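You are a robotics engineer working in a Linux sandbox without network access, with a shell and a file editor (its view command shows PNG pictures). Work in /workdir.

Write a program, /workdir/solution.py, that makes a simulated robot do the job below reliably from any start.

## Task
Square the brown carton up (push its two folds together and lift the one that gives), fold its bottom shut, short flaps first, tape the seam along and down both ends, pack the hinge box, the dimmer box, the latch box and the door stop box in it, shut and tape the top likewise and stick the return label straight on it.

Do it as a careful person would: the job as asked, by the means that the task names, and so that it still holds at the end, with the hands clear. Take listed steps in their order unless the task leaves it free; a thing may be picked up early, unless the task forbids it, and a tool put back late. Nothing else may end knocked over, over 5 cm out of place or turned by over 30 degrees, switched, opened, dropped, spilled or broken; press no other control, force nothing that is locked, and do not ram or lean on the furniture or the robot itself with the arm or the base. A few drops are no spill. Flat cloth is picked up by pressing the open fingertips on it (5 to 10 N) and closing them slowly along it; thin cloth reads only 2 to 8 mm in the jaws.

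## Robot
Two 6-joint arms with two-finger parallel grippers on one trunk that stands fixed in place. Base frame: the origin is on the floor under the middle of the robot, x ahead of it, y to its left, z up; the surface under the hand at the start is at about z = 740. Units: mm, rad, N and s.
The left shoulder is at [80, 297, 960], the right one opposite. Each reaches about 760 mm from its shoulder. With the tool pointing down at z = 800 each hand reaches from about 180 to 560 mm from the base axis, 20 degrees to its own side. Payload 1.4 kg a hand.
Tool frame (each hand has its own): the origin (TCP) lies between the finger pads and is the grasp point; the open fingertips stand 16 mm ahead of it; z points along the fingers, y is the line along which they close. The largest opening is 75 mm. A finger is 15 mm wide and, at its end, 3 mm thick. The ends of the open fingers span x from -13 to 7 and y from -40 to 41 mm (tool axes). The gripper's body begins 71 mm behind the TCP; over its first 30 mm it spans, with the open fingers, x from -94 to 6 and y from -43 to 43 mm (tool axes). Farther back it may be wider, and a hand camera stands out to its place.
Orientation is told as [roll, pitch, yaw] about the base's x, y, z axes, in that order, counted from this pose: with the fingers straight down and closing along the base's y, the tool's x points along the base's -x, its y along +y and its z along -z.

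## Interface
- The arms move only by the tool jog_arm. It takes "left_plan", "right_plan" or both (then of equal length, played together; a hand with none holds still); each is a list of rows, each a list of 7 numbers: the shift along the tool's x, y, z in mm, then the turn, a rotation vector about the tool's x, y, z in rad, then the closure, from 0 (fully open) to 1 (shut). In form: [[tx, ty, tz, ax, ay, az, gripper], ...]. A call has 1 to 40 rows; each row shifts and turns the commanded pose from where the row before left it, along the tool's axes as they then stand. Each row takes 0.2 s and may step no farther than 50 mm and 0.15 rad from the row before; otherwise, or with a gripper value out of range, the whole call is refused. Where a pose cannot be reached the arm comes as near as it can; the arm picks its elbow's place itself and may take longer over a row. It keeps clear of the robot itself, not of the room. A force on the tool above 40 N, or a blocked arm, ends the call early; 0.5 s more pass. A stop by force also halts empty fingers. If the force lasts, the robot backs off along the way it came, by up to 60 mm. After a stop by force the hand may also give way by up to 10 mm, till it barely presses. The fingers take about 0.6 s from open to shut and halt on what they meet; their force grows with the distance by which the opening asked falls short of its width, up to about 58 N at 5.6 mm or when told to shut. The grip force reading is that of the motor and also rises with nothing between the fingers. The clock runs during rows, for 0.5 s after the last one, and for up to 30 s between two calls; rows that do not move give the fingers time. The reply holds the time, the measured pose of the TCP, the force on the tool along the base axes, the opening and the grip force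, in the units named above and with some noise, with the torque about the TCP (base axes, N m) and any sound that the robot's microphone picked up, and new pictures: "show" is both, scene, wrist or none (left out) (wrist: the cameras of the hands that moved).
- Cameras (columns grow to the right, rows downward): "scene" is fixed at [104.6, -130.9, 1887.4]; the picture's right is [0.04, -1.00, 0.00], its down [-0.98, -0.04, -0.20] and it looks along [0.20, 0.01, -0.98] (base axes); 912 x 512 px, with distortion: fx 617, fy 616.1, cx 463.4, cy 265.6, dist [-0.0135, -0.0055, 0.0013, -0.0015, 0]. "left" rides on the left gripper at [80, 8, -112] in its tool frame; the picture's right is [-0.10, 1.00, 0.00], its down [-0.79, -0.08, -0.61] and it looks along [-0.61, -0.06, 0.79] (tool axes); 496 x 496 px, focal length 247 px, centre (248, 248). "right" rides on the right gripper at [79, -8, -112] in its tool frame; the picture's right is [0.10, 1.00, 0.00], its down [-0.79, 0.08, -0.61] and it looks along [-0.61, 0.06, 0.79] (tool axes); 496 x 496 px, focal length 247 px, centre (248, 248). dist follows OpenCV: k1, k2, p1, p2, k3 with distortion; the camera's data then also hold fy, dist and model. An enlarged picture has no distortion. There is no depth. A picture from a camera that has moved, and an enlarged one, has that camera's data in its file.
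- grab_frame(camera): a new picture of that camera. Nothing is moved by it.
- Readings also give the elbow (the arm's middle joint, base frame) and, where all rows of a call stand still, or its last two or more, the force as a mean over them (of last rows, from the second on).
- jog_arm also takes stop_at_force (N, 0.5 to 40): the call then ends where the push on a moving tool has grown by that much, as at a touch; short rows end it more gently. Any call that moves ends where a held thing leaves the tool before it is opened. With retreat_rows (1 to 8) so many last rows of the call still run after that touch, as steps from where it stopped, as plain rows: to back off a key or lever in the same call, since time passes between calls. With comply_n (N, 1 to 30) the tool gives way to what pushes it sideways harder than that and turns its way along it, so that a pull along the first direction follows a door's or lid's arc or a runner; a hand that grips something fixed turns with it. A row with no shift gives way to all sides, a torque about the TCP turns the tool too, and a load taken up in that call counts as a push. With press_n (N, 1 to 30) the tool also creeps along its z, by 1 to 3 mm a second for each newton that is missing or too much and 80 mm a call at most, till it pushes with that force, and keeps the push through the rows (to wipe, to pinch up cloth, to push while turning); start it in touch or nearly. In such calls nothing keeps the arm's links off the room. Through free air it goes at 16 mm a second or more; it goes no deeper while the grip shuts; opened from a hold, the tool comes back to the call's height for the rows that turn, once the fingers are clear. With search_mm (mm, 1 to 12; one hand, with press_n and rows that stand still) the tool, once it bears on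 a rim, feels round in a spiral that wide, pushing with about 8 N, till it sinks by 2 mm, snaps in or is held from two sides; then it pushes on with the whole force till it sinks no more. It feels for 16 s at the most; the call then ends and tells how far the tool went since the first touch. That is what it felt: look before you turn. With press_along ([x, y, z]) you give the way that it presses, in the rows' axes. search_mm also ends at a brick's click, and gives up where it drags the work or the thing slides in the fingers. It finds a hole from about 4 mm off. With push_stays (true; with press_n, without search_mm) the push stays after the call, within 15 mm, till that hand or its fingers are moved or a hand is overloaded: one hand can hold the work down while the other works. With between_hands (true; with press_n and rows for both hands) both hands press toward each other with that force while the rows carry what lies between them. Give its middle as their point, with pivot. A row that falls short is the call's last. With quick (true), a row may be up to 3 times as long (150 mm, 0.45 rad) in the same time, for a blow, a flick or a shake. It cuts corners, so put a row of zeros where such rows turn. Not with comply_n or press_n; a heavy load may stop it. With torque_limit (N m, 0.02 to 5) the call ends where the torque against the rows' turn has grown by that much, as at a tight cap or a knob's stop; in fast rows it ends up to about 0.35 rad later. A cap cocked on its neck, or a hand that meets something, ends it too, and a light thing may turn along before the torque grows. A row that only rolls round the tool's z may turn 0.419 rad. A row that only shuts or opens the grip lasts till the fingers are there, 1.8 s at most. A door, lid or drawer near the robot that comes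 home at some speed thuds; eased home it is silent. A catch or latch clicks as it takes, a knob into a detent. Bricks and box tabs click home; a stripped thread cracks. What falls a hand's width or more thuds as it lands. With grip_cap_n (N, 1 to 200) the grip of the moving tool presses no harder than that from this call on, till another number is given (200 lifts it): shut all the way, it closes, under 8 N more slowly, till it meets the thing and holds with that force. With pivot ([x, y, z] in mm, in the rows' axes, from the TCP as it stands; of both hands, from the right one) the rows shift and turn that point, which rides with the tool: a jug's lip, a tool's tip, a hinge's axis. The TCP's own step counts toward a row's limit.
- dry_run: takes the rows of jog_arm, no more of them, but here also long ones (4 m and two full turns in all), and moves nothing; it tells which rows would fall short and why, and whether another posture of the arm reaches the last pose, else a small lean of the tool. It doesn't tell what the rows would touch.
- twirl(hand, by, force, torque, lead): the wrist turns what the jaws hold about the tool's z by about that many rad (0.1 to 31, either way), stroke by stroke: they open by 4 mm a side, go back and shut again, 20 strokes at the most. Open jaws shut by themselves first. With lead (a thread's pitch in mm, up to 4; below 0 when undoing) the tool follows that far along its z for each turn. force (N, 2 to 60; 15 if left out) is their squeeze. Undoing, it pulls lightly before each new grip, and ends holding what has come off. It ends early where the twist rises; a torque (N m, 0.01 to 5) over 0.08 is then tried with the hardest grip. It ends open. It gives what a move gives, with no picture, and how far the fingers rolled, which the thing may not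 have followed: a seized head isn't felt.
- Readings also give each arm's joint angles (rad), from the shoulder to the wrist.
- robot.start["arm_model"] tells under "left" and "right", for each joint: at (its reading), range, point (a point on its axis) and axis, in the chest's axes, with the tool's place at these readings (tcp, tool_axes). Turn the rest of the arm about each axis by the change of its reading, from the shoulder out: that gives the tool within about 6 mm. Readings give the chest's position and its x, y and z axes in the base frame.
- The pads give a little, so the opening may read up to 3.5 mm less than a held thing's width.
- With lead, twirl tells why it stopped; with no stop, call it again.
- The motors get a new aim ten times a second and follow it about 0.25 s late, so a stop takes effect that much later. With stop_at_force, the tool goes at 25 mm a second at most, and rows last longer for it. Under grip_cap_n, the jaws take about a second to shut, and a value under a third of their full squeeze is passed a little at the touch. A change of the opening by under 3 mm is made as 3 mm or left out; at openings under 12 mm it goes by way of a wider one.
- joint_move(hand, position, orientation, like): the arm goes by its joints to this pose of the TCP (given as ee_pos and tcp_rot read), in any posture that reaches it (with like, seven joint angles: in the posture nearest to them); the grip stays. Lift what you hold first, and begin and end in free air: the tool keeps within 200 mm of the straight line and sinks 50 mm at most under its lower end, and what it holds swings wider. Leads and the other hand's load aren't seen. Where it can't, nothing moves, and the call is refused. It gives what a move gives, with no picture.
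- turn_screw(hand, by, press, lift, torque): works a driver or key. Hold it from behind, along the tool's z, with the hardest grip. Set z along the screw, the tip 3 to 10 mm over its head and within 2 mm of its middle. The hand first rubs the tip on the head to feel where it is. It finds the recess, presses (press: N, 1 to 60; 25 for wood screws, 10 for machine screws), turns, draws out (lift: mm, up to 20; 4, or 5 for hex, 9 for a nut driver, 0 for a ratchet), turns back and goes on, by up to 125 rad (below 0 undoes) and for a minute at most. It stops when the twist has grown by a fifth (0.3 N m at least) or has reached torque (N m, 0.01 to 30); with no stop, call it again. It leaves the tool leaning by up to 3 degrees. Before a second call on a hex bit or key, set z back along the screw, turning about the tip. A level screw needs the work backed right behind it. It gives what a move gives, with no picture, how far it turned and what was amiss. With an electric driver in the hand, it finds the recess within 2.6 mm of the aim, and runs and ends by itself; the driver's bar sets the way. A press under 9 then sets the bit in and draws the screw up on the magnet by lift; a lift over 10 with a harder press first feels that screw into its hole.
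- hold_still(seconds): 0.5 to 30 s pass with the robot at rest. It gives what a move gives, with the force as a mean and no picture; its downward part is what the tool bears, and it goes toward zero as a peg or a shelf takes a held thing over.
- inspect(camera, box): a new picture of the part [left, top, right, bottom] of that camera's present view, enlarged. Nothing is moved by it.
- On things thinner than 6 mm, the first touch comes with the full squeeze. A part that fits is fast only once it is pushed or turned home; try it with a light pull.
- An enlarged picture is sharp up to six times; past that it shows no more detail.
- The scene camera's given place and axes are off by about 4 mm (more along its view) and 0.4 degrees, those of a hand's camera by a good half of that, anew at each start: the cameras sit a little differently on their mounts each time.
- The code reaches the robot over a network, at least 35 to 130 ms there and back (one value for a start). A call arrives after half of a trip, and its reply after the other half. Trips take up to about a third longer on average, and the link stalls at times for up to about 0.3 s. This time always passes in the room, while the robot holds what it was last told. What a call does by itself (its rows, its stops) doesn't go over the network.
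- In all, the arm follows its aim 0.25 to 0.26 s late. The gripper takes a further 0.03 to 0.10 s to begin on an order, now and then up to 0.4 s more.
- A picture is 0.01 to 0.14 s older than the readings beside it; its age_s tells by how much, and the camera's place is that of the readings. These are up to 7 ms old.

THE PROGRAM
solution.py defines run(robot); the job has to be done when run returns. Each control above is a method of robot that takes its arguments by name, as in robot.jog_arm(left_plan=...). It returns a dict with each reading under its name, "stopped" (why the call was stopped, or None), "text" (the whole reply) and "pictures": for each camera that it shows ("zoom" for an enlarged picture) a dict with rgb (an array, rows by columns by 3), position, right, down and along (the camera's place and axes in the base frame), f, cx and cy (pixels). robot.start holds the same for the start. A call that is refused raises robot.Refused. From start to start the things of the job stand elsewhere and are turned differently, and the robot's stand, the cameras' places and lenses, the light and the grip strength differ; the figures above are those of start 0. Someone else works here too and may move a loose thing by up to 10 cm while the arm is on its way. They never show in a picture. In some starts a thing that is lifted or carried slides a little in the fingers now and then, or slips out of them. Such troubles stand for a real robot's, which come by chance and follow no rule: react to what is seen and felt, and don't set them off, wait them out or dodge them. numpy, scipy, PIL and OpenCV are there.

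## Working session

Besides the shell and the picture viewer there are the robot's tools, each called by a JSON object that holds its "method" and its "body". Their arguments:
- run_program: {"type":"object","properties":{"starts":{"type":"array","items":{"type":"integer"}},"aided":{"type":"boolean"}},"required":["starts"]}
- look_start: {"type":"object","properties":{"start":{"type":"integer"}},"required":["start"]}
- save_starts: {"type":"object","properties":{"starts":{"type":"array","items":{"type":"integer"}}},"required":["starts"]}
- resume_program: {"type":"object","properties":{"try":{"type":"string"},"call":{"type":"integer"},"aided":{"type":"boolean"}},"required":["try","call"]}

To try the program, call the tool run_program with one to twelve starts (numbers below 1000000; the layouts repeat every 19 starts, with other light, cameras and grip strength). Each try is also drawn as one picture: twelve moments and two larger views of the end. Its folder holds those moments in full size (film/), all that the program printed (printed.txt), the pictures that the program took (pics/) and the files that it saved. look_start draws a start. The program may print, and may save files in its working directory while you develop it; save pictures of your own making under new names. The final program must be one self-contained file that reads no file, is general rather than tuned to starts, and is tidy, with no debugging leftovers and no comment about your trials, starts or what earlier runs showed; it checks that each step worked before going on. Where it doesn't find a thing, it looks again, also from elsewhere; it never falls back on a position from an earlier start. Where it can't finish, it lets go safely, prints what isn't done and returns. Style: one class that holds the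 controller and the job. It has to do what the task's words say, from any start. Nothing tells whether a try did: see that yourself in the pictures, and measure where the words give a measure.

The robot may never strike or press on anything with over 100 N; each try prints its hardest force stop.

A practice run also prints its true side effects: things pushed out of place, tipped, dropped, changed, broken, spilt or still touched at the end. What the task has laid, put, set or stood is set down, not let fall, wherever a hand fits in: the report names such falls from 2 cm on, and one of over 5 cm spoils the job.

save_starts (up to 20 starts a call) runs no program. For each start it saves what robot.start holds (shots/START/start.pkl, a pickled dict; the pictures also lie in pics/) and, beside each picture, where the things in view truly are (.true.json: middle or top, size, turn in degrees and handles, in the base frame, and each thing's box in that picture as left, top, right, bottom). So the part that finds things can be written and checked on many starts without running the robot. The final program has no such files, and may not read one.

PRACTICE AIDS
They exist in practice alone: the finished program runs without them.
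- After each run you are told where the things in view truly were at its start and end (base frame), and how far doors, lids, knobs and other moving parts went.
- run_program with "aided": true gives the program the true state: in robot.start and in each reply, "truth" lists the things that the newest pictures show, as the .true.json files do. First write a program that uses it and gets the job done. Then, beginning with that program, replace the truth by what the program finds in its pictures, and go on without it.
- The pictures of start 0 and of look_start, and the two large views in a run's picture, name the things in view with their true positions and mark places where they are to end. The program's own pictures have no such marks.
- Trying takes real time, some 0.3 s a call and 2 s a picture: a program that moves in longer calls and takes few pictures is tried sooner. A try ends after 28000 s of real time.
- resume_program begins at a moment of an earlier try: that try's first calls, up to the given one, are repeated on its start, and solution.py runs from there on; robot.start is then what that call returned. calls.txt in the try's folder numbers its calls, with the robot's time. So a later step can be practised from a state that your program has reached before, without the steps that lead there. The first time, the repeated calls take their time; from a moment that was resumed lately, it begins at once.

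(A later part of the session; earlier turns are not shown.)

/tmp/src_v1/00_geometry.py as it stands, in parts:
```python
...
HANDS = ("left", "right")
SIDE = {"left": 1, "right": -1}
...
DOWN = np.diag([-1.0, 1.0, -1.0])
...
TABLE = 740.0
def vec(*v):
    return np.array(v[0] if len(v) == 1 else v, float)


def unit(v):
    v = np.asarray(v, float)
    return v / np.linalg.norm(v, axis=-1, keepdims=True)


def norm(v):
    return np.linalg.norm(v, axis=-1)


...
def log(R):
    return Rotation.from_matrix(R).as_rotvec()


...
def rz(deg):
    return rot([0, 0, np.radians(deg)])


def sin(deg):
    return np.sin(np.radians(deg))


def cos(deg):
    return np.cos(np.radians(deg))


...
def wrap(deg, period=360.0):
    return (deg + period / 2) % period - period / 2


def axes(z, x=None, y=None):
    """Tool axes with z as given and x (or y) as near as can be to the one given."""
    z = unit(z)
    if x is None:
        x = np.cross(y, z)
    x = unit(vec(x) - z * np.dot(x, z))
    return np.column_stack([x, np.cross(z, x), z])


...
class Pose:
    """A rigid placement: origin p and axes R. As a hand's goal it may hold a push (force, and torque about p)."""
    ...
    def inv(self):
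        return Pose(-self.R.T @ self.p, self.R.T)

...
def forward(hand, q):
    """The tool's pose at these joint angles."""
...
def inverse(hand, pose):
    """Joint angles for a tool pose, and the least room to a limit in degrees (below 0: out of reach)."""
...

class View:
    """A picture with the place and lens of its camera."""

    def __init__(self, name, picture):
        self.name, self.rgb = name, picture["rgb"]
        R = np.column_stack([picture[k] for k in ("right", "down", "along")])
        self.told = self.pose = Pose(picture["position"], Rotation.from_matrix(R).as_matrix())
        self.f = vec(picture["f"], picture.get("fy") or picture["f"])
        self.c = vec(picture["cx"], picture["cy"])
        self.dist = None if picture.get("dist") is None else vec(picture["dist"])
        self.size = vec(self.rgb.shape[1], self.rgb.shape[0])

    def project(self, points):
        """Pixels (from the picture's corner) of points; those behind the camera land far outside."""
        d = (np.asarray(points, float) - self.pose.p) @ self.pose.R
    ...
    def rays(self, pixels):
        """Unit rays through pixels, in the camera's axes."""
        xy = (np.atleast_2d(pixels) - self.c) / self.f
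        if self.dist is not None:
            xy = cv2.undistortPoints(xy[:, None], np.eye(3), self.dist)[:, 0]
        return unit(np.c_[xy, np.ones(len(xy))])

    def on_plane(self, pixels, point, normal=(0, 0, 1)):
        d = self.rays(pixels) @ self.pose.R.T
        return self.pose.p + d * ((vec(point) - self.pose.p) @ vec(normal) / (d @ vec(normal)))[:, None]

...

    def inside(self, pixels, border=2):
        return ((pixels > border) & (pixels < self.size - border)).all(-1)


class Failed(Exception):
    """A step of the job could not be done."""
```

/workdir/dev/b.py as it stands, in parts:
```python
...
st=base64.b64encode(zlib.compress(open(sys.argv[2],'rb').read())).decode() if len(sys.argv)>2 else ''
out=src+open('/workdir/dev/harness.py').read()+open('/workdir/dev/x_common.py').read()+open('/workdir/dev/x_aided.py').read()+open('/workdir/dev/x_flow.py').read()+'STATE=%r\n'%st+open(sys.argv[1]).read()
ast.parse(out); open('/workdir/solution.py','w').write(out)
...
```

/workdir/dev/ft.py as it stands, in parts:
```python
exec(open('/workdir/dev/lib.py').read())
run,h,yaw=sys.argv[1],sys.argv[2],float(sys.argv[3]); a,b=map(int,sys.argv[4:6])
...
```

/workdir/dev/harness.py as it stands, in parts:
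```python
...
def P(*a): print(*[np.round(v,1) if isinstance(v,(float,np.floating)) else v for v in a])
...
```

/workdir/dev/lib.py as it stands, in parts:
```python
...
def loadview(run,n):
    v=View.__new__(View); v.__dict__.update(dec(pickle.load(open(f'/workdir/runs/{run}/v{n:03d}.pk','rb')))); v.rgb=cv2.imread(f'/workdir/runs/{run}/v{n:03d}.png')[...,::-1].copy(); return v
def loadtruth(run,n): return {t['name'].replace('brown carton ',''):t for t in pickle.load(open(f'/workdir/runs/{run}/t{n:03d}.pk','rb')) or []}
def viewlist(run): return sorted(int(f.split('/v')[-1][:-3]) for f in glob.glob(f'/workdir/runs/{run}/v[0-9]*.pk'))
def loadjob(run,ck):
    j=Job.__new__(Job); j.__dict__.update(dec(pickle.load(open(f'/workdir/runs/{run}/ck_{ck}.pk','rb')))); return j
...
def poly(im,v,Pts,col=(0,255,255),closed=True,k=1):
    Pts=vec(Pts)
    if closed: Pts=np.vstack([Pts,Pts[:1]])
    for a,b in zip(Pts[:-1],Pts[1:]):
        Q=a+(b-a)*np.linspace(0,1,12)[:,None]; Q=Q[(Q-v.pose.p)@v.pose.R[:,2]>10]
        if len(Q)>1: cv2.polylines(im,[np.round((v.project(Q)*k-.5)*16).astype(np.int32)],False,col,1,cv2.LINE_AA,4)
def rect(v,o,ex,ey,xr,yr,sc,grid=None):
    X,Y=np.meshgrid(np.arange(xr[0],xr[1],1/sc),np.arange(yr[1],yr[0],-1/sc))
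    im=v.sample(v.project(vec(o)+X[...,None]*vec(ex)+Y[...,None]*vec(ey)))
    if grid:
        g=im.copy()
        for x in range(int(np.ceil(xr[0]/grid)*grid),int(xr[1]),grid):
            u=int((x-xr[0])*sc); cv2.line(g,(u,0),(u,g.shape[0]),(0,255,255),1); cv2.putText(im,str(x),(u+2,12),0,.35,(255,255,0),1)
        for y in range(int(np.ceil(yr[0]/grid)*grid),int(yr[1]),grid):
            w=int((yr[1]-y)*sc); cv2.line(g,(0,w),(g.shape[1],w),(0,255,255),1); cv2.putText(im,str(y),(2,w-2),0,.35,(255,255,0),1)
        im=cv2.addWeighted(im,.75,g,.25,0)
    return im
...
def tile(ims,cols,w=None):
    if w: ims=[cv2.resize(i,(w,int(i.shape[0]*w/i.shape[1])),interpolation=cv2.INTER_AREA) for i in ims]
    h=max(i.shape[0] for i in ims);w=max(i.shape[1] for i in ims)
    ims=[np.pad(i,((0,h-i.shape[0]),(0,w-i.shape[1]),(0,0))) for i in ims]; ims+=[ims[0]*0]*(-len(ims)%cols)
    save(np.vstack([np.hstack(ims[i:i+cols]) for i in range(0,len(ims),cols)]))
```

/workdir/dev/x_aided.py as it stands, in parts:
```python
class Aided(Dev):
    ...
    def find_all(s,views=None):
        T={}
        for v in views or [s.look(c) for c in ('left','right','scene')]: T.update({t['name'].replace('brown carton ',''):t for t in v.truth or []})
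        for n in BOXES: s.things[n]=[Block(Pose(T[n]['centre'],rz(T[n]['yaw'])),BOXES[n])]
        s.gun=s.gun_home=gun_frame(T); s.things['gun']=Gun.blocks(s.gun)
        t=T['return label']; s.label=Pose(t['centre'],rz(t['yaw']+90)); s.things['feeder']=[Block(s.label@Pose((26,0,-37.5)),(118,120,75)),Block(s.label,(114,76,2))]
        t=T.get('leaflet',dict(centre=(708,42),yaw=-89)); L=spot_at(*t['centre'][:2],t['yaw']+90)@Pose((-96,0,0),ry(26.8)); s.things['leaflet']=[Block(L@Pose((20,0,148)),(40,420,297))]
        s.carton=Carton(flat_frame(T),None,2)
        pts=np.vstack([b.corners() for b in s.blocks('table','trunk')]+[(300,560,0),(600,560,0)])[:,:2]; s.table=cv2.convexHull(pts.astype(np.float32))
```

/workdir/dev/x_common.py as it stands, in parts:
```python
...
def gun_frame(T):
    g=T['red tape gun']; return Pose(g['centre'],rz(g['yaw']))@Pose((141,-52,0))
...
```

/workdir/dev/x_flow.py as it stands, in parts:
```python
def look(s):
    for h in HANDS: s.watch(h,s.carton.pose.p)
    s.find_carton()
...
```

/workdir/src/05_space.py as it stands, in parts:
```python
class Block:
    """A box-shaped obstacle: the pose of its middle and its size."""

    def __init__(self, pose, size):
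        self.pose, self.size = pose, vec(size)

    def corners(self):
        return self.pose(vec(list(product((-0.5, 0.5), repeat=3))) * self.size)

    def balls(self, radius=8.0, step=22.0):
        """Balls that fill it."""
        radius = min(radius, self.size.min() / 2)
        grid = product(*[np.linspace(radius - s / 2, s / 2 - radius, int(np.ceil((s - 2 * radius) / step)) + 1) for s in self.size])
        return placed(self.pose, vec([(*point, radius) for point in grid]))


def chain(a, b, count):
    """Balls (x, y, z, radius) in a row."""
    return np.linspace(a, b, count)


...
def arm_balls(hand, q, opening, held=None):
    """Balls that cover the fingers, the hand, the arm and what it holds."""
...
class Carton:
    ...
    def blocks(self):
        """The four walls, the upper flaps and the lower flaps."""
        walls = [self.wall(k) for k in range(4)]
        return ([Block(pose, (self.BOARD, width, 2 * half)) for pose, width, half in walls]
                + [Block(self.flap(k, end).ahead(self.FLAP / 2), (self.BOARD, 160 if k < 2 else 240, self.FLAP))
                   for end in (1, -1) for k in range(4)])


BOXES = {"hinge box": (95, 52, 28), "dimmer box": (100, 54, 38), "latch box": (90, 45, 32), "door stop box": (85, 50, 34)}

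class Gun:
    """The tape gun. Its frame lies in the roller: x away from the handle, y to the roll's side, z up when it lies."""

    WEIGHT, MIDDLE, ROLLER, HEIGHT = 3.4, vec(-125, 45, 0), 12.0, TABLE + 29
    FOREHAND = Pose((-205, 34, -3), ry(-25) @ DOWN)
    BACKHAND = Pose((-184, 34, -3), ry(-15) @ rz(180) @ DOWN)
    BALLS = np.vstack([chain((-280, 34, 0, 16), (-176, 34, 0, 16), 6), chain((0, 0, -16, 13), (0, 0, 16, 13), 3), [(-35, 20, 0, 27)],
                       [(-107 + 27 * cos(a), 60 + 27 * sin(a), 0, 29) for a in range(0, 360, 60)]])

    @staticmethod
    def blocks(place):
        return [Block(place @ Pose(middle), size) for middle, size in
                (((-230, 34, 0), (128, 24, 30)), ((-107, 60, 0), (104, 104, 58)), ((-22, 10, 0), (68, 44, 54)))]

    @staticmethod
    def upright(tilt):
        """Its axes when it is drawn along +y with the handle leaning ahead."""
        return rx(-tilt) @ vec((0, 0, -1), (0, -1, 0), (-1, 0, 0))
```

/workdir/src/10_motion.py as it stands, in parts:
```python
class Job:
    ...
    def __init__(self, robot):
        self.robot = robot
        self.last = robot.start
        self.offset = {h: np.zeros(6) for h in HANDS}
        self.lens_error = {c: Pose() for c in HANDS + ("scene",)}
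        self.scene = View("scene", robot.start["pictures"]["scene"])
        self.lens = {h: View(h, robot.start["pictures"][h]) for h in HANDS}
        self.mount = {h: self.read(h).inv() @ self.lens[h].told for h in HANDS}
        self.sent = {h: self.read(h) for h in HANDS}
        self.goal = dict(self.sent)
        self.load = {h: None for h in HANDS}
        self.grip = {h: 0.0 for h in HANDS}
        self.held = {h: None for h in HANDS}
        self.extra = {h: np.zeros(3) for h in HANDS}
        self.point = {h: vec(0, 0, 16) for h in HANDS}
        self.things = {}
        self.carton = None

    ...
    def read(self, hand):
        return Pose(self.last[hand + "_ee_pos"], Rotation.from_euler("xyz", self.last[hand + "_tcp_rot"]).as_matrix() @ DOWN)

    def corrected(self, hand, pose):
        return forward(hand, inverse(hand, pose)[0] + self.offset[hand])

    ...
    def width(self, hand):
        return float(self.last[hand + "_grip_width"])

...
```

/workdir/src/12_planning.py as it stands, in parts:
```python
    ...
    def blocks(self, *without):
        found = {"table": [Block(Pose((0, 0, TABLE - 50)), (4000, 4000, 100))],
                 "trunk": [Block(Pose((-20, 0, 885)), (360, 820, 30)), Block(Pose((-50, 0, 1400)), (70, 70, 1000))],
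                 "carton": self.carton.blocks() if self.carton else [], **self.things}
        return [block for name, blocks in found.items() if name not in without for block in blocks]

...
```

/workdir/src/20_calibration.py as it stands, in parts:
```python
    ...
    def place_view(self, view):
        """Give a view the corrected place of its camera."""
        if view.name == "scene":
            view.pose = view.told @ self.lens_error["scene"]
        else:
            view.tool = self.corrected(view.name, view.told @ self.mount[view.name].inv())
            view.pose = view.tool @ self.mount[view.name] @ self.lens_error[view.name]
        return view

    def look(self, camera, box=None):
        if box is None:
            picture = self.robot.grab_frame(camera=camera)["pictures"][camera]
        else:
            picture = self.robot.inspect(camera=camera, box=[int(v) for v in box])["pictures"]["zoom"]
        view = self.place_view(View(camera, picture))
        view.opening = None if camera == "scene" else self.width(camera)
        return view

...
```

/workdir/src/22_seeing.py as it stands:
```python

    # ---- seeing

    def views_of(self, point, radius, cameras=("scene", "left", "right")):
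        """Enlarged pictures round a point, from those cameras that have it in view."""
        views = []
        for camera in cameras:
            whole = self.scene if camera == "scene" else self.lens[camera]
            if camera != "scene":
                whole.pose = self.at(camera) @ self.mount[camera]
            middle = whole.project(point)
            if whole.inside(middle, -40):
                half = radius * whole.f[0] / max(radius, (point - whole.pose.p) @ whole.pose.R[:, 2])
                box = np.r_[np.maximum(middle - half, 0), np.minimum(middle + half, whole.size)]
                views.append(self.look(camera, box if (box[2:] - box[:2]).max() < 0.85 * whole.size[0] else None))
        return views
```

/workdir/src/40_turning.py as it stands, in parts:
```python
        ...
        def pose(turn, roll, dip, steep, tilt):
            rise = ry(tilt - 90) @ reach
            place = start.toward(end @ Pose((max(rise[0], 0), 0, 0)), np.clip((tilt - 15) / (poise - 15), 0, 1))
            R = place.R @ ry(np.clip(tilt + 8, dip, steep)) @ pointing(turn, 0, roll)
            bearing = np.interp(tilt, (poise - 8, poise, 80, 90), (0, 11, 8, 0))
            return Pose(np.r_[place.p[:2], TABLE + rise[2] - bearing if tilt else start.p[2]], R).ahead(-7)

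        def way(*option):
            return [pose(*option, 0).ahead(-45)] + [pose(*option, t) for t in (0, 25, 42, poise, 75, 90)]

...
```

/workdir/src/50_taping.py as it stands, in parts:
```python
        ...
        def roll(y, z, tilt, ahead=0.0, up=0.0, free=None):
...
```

```bash
cd /workdir && python3 - <<'E'
p='src/00_geometry.py'; s=open(p).read()
i=s.index('class View:'); j=s.index('class Failed')
view=s[i:j]; s=s[:i]+s[j:]
s=s.replace('''def axes(z''','''def ramp(value, low, high):
    return np.clip((value - low) / (high - low), 0, 1)


def axes(z''')
open(p,'w').write(s)
i=view.index('    def on_plane')
view=view[:i]+'''    def inside(self, pixels, border=2):
        return ((pixels > border) & (pixels < self.size - border)).all(-1)

    def sample(self, pixels, image):
        uv = (pixels * image.shape[1] / self.size[0] - 0.5).astype(np.float32)
        return cv2.remap(image, uv[..., 0], uv[..., 1], cv2.INTER_LINEAR, borderMode=cv2.BORDER_REPLICATE)

    def screen(self, blocks):
        """Note how far the camera sees in each direction before the arms or these blocks are in the way."""
        if self.arm_depth is None:
            columns, rows = np.int32(self.size * 112 / self.size[1])
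            self.grid = self.rays((np.mgrid[:rows, :columns][::-1].reshape(2, -1).T + 0.5) * self.size / (columns, rows)) @ self.pose.R.T
            balls = self.balls - np.r_[self.pose.p, -2]
            balls = balls[norm(balls[:, :3]) > balls[:, 3] + 25]
            ahead = self.grid @ balls[:, :3].T
            hit = ahead > np.sqrt(norm(balls[:, :3]) ** 2 - balls[:, 3] ** 2)
            self.arm_depth = np.where(hit, ahead - balls[:, 3], 9999).min(1).reshape(rows, columns)
        depth = np.minimum(self.arm_depth, cast(self.pose.p, self.grid, blocks).min(0).reshape(self.arm_depth.shape))
        self.depth = cv2.erode(np.float32(depth), np.ones((3, 3)))
        return self

    def sees(self, points):
        """The pixels of points (rows by columns of them), and which of them are in sight."""
        pixels = self.project(points)
        return pixels, self.inside(pixels) & (self.sample(pixels, self.depth) > norm(points - self.pose.p) - 8)

    def likeness(self, colour):
        """How much each pixel is of a colour, from 0 to 1. Print that the colour surrounds counts with it."""
        if colour not in self.maps:
            hue, depth, light = cv2.split(cv2.cvtColor(np.float32(cv2.GaussianBlur(self.rgb, (0, 0), 0.7) / self.grey), cv2.COLOR_RGB2HSV))
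            if colour == "white":
                like = ramp(light, 1.2, 1.6) * ramp(depth, 0.28, 0.14)
            else:
                middle, spread, least = COLOURS[colour]
                like = ramp(depth, least - 0.08, least + 0.08) * ramp(abs(wrap(hue - middle)), 1.2 * spread, 0.8 * spread) * ramp(light, 0.1, 0.22)
            like = np.float32(like)
            if colour not in ("card", "tape"):
                patches = cv2.findContours(np.uint8(like > 0.5), cv2.RETR_EXTERNAL, cv2.CHAIN_APPROX_SIMPLE)[0]
                filled = np.zeros_like(like)
                for patch in patches:
                    cv2.fillPoly(filled, [patch if colour == "white" else cv2.convexHull(patch)], 1)
                like = np.maximum(like, cv2.erode(filled, np.ones((3, 3))))
            self.maps[colour] = like
        return self.maps[colour]

    def outline(self, parts, edges, reach):
        """Hold the outline of coloured blocks against the picture. For each edge point on it: the point's number, the way
        outward, how far that way the colour ends (mm), how clearly it does, and how much colour lies within the point."""
        owner, local, along = edges
        R, middle = vec([b.pose.R for b in parts])[owner], vec([b.pose.p for b in parts])[owner]
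        points = np.einsum("nij,nj->ni", R, local) + middle
        facing = (np.einsum("nji,nj->ni", R, self.pose.p - points) * local > 0) & (along == 0)
        k = np.flatnonzero((facing.sum(1) == 1) & self.sees(points[None])[1][0])
        out = unit(np.cross(np.einsum("nij,nj->ni", R[k], along[k]), points[k] - self.pose.p))
        out *= np.sign(np.sum(out * (points[k] - middle[k]), 1))[:, None]
        colours = np.array([b.colour for b in parts] + [""])
        first = [np.vstack([cast(self.pose.p, unit(points[k] + mm * out - self.pose.p), parts), np.full(len(k), 9000)]).argmin(0) for mm in (-0.3, 3, 11)]
        own = colours[owner[k]]
        keep = (own != "") & (colours[first[0]] == own) & (colours[first[1]] != own) & (colours[first[2]] != own)
        k, out, own = k[keep], out[keep], own[keep]
        if not len(k):
            return k, out, *np.zeros((3, 0))
        steps = np.linspace(-1, 1, 20) * (reach + 2 * norm(points[k] - self.pose.p) / self.f[0])[:, None]
        pixels, seen = self.sees(points[k, None] + steps[..., None] * out[:, None])
        like = sum((own == colour)[:, None] * self.sample(pixels, self.likeness(colour)) for colour in set(own))
        gain = np.cumsum(seen * (like - 0.5), 1)
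        top = gain[:, :-1].max(1)
        belief = np.exp(3 * (gain[:, :-1] - top[:, None]))
        end = np.sum(belief * (steps[:, 1:] + steps[:, :-1]), 1) / belief.sum(1) / 2
        return k, out, end, ramp(np.minimum(top, top - gain[:, -1]), 0.2, 1.5), like[:, :5].mean(1)


'''
view=view.replace('''        self.size = vec(self.rgb.shape[1], self.rgb.shape[0])
''','''        self.size = vec(self.rgb.shape[1], self.rgb.shape[0])
        self.balls = self.grey = self.grid = self.arm_depth = self.depth = None
        self.maps = {}
''')
open('src/07_vision.py','w').write('''COLOURS = {"card": (30, 20, 0.21), "tape": (31, 12, 0.55), "red": (0, 16, 0.3), "yellow": (50, 11, 0.4), "green": (130, 45, 0.16),
           "blue": (220, 30, 0.25)}  # hue, its spread and least saturation, with the table's grey for white


def cast(origin, rays, blocks):
    """How far each ray runs to each block (9999 where it misses)."""
    R, half = vec([b.pose.R for b in blocks]), vec([b.size for b in blocks])[:, None] / 2
    start, pace = (origin - vec([b.pose.p for b in blocks]))[:, None] @ R, 1 / (rays @ R + 1e-12)
    enter, leave = (-start * pace - half * abs(pace)).max(2), (-start * pace + half * abs(pace)).min(2)
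    return np.where((enter < leave) & (enter > 0), enter, 9999)


def edge_points(parts):
    """Points along the edges of blocks: each one's block, its place in the block's axes and the edge's axis."""
    step = max(b.size.max() for b in parts) / 14
    found = []
    for n, axis in product(range(len(parts)), range(3)):
        count = round(parts[n].size[axis] / step)
        found += [np.r_[n, np.roll(((i + 0.5) / count - 0.5, a, b), axis) * parts[n].size, np.eye(3)[axis]]
                  for i, a, b in product(range(count), (-0.5, 0.5), (-0.5, 0.5))]
    found = vec(found)
    return found[:, 0].astype(int), found[:, 1:4], found[:, 4:]


'''+view+'''def fit(views, model, seeds, spread, reaches=(30, 30, 20, 14, 9, 6, 4, 3)):
    """Fit a model (numbers to coloured blocks) to pictures. Gives the numbers that fit best, from the best of the seeds,
    and the share of the model's outline that the pictures bear out."""
    edges = edge_points(model(vec(seeds[0])))

    def places(x):
        parts = model(x)
        return np.einsum("nij,nj->ni", vec([b.pose.R for b in parts])[edges[0]], edges[1]) + vec([b.pose.p for b in parts])[edges[0]]

    def improve(x, seed, reach):
        parts, points = model(x), places(x)
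        slopes = np.stack([places(x + step) - points for step in np.eye(len(x)) * 0.1], -1) * 10
        A, b, borne, total = np.diag(vec(spread) ** -2), (seed - x) / vec(spread) ** 2, 0.0, 0.1
        for view in views:
            k, out, end, clear, filled = view.outline(parts, edges, reach)
            far = norm(points[k] - view.pose.p)
            doubt = 0.8 + far * (0.5 / view.f[0] + (0.0012 if view.name == "scene" else 0.002))
            trust = clear / (1 + end ** 2 / (doubt ** 2 + reach ** 2 / 3))
            J, weight = np.einsum("ni,nij->nj", out, slopes[k]), trust / doubt ** 2 / 4
            A, b = A + J.T * weight @ J, b + J.T @ (weight * end)
            borne, total = borne + np.sum((trust + filled / 2 - 0.5) / doubt), total + np.sum(1 / doubt)
        return x + np.linalg.solve(A, b), seed, borne / (total + 2)

    tries = [(vec(seed), vec(seed), 0.0) for seed in seeds]
    for n, reach in enumerate(reaches):
        tries = sorted((improve(x, seed, reach) for x, seed, _ in tries), key=lambda t: -t[2])[:max(2, 96 >> n)]
    return tries[0][0], tries[0][2]


''')
p='src/05_space.py'; s=open(p).read()
s=s.replace('''    """A box-shaped obstacle: the pose of its middle and its size."""

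    def __init__(self, pose, size):
        self.pose, self.size = pose, vec(size)''','''    """A box-shaped body: the pose of its middle, its size and, if it is to be known by that, its colour."""

    def __init__(self, pose, size, colour=""):
        self.pose, self.size, self.colour = pose, vec(size), colour''')
s=s.replace("(self.BOARD, width, 2 * half))",'(self.BOARD, width, 2 * half), "card")').replace("160 if k < 2 else 240, self.FLAP))",'160 if k < 2 else 240, self.FLAP), "card")')
s=s.replace('''    @staticmethod
    def upright''','''    @staticmethod
    def parts(place):
        """The handle, the roll and its hub, as they look."""
        return [Block(place @ Pose((-230, 34, 0)), (128, 24, 30), "red")] + [
            Block(place @ Pose((-107, 60, 0), rz(turn)), (across, across * 0.158, height), colour)
            for across, height, colour in ((103, 48, "tape"), (68, 52, "red")) for turn in range(0, 180, 18)]

    @staticmethod
    def upright''')
s=s.replace('''BOXES = {"hinge box": (95, 52, 28), "dimmer box": (100, 54, 38), "latch box": (90, 45, 32), "door stop box": (85, 50, 34)}''',
'''BOXES = {"hinge box": ((95, 52, 28), "blue"), "dimmer box": ((100, 54, 38), "green"), "latch box": ((90, 45, 32), "red"),
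         "door stop box": ((85, 50, 34), "yellow")}''')
open(p,'w').write(s)
p='dev/x_aided.py'; s=open(p).read(); s=s.replace("BOXES[n])]","*BOXES[n])]"); open(p,'w').write(s)
p='dev/lib.py'; s=open(p).read(); s=s.replace("vec(ey)))\n","vec(ey)),v.rgb)\n")
s+='''exec(open('/workdir/dev/x_common.py').read())
def draw(im,v,parts,col=(0,255,255),k=1):
    e=edge_points(parts); P_=np.einsum("nij,nj->ni", vec([b.pose.R for b in parts])[e[0]], e[1]) + vec([b.pose.p for b in parts])[e[0]]
    for u in v.project(P_[v.outline(parts,e,3)[0]]): cv2.circle(im,tuple(np.int32((u*k-.5)*16).tolist()),24,col,-1,cv2.LINE_AA,4)
'''
open(p,'w').write(s)
E
tail -c 200 src/05_space.py | cat -A | tail -4
cat > /tmp/g1.py <<'E'
exec(open('dev/lib.py').read())
ims=[]
for r,n in (('061_start8',219),('061_start8',70),('061_start8',68),('061_start8',217),('061_start8',32),('061_start8',96)):
    v=loadview(r,n); T=loadtruth(r,n); G=gun_frame(T); im=v.rgb.copy()
    b=Gun.parts(G)[0].corners()
    for f in ((0,1,3,2),(4,5,7,6),(0,1,5,4),(2,3,7,6)): poly(im,v,b[list(f)])
    a=np.arange(0,360,10)
    for R_,z in ((51.5,24),(51.5,-24),(34,26)): poly(im,v,G(np.c_[-107+R_*cos(a),60+R_*sin(a),z+0*a]))
    for z in (26,-26): poly(im,v,G(np.c_[12*cos(a),12*sin(a),z+0*a]))
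    ims.append(im)
tile(ims,3,560)
E
python3 /tmp/g1.py
```

```text
        """Its axes when it is drawn along +y with the handle leaning ahead."""$
        return rx(-tilt) @ vec((0, 0, -1), (0, -1, 0), (-1, 0, 0))$
$
$
```

View /tmp/m.png

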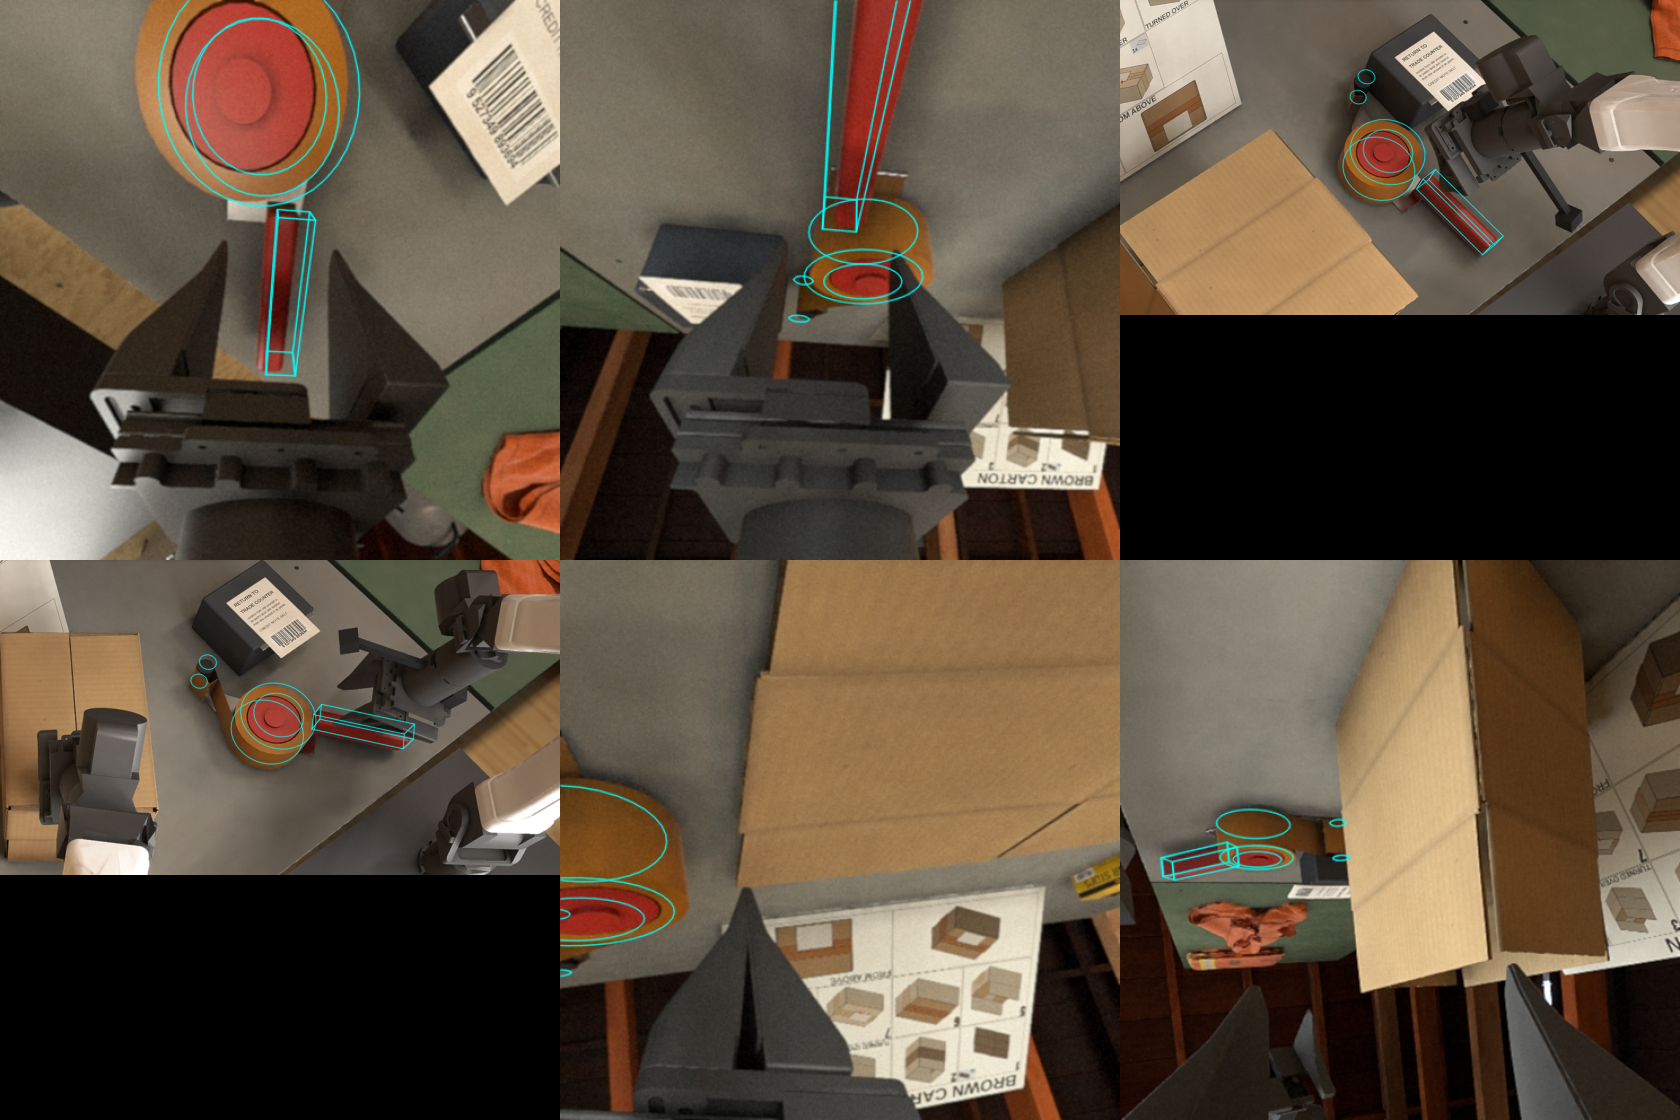

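```bash
cd /workdir && python3 - <<'E'
p='src/20_calibration.py'; s=open(p).read()
s=s.replace('''        """Give a view the corrected place of its camera."""
''','''        """Give a view the corrected places of its camera and of the arms."""
''')
s=s.replace('''            view.tool = self.corrected(view.name, view.told @ self.mount[view.name].inv())
            view.pose = view.tool @ self.mount[view.name] @ self.lens_error[view.name]
''','''            tool = self.corrected(view.name, view.told @ self.mount[view.name].inv())
            view.pose = tool @ self.mount[view.name] @ self.lens_error[view.name]
''').replace(" places of its camera and of the arms"," place of its camera")
s=s.replace('''        view.opening = None if camera == "scene" else self.width(camera)
''','''        view.hands = {h: (self.read(h), self.width(h)) for h in HANDS}
''')
open(p,'w').write(s)
p='src/07_vision.py'; s=open(p).read()
s=s.replace("self.balls = self.grey","self.hands = self.balls = self.grey"); open(p,'w').write(s)
p='src/22_seeing.py'; s=open(p).read()
s+='''
    def screened(self, views, *without):
        """The views, knowing what the arms and the known things hide in them."""
        for view in views:
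            if view.balls is None:
                arms = {h: arm_balls(h, inverse(h, read)[0] + self.offset[h], width) for h, (read, width) in view.hands.items()}
                view.balls = np.vstack([*arms.values(), *[chain(arms[h][-1], (70, 300 * SIDE[h], 940, 55), 4) for h in HANDS]])
            view.grey = self.grey.get(view.name)
        return [view.screen(self.blocks("table", *without)) for view in views]

    def learn_grey(self, views):
        """The colour of the table in each camera."""
        table = np.stack(np.meshgrid(np.arange(260, 620, 12), np.arange(-460, 500, 12), TABLE), -1)[:, :, 0]
        for name in ("scene",) + HANDS:
            found = np.vstack([v.sample(v.sees(table)[0], v.rgb)[v.sees(table)[1]] for v in self.screened(views) if v.name == name])
            self.grey[name] = np.median(found[np.ptp(found, axis=1) < 0.3 * found.max(1)], 0)
'''
open(p,'w').write(s)
p='src/10_motion.py'; s=open(p).read(); s=s.replace("        self.things = {}\n","        self.things, self.grey = {}, {}\n"); open(p,'w').write(s)
p='dev/lib.py'; s=open(p).read()
s+='''def fixview(j,v):
    for k in 'balls grey grid arm_depth depth'.split(): setattr(v,k,None)
    v.maps={}
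    if getattr(v,'hands',None) is None: v.hands={h:(forward(h,inverse(h,p)[0]-j.offset[h]*(v.call>24)),w) for h,(p,w) in v.arms.items()}
    return j.place_view(v)
def surveyed(run):
    j=loadjob(run,'cal'); j.things={}; j.carton=None; j.grey={}; j.held={h:None for h in HANDS}
    V=[loadview(run,n) for n in viewlist(run) if n<=j.ncall]
    for v in V:
        if not hasattr(v,'arms'):
            L=[l for l in open(f'/workdir/runs/{run}/log.txt') if 'left_ee_pos' in l and int(l.split()[0][1:])<=v.call]
            if L:
                g=lambda k:json.loads(re.search(k+r': (\\[[^]]*\\])',L[-1])[1]); v.arms={h:(Pose(g(h+'_ee_pos'),Rotation.from_euler('xyz',g(h+'_tcp_rot')).as_matrix()@DOWN),0) for h in HANDS}
    V=[fixview(j,v) for v in V if hasattr(v,'arms')]; j.learn_grey(V); return j,V
'''
open(p,'w').write(s)
E
cat > /tmp/g2.py <<'E'
exec(open('dev/lib.py').read())
j,V=surveyed('006_start8'); P(j.grey)
def geo(G,x):
    return [Block(G@Pose(x[0:3]),x[3:6],'red')]+[Block(G@Pose(x[6:9],rz(t)),(a,a*.158,h),c) for a,h,c in ((x[9],x[10],'tape'),(x[11],x[10]+1,'red')) for t in range(0,180,18)]
r='061_start8'; ims=[]
for ns,extra in (((68,70,32,26,27),[v for v in V if v.name=='right']),((217,219,96,95),[])):
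    W=j.screened([fixview(j,loadview(r,n)) for n in ns]+extra); G=gun_frame(loadtruth(r,ns[0])); t=time.time()
    x,sc=fit(W,lambda x:geo(G@Pose(R=rz(x[12])),x),[(-230,41,0,128,24,30,-107,67,0,103,48,72,0)],[5]*12+[.4],(8,8,6,6,4,4,3,3,2,2)); P(x,sc*100,time.time()-t); G=G@Pose(R=rz(x[12]))
    for z in (25,):
        ims.append(rect(W[0],G(0,0,z),G.R[:,0],G.R[:,1],(-180,40),(-40,130),4,10))
tile(ims,2)
E
python3 /tmp/g2.py
```

```text
{'scene': array([119., 110.,  98.]), 'left': array([114., 110.,  99.]), 'right': array([125., 116., 100.])}
[-229.6   40.3   -2.8  128.    24.    30.  -106.4   67.1   -1.3  103.    48.    72.     0. ] 66.9 1.2
[-227.7   43.9    3.7  128.    24.    30.  -102.7   67.7    2.1  103.    48.    72.    -0.1] 49.1 0.5
```

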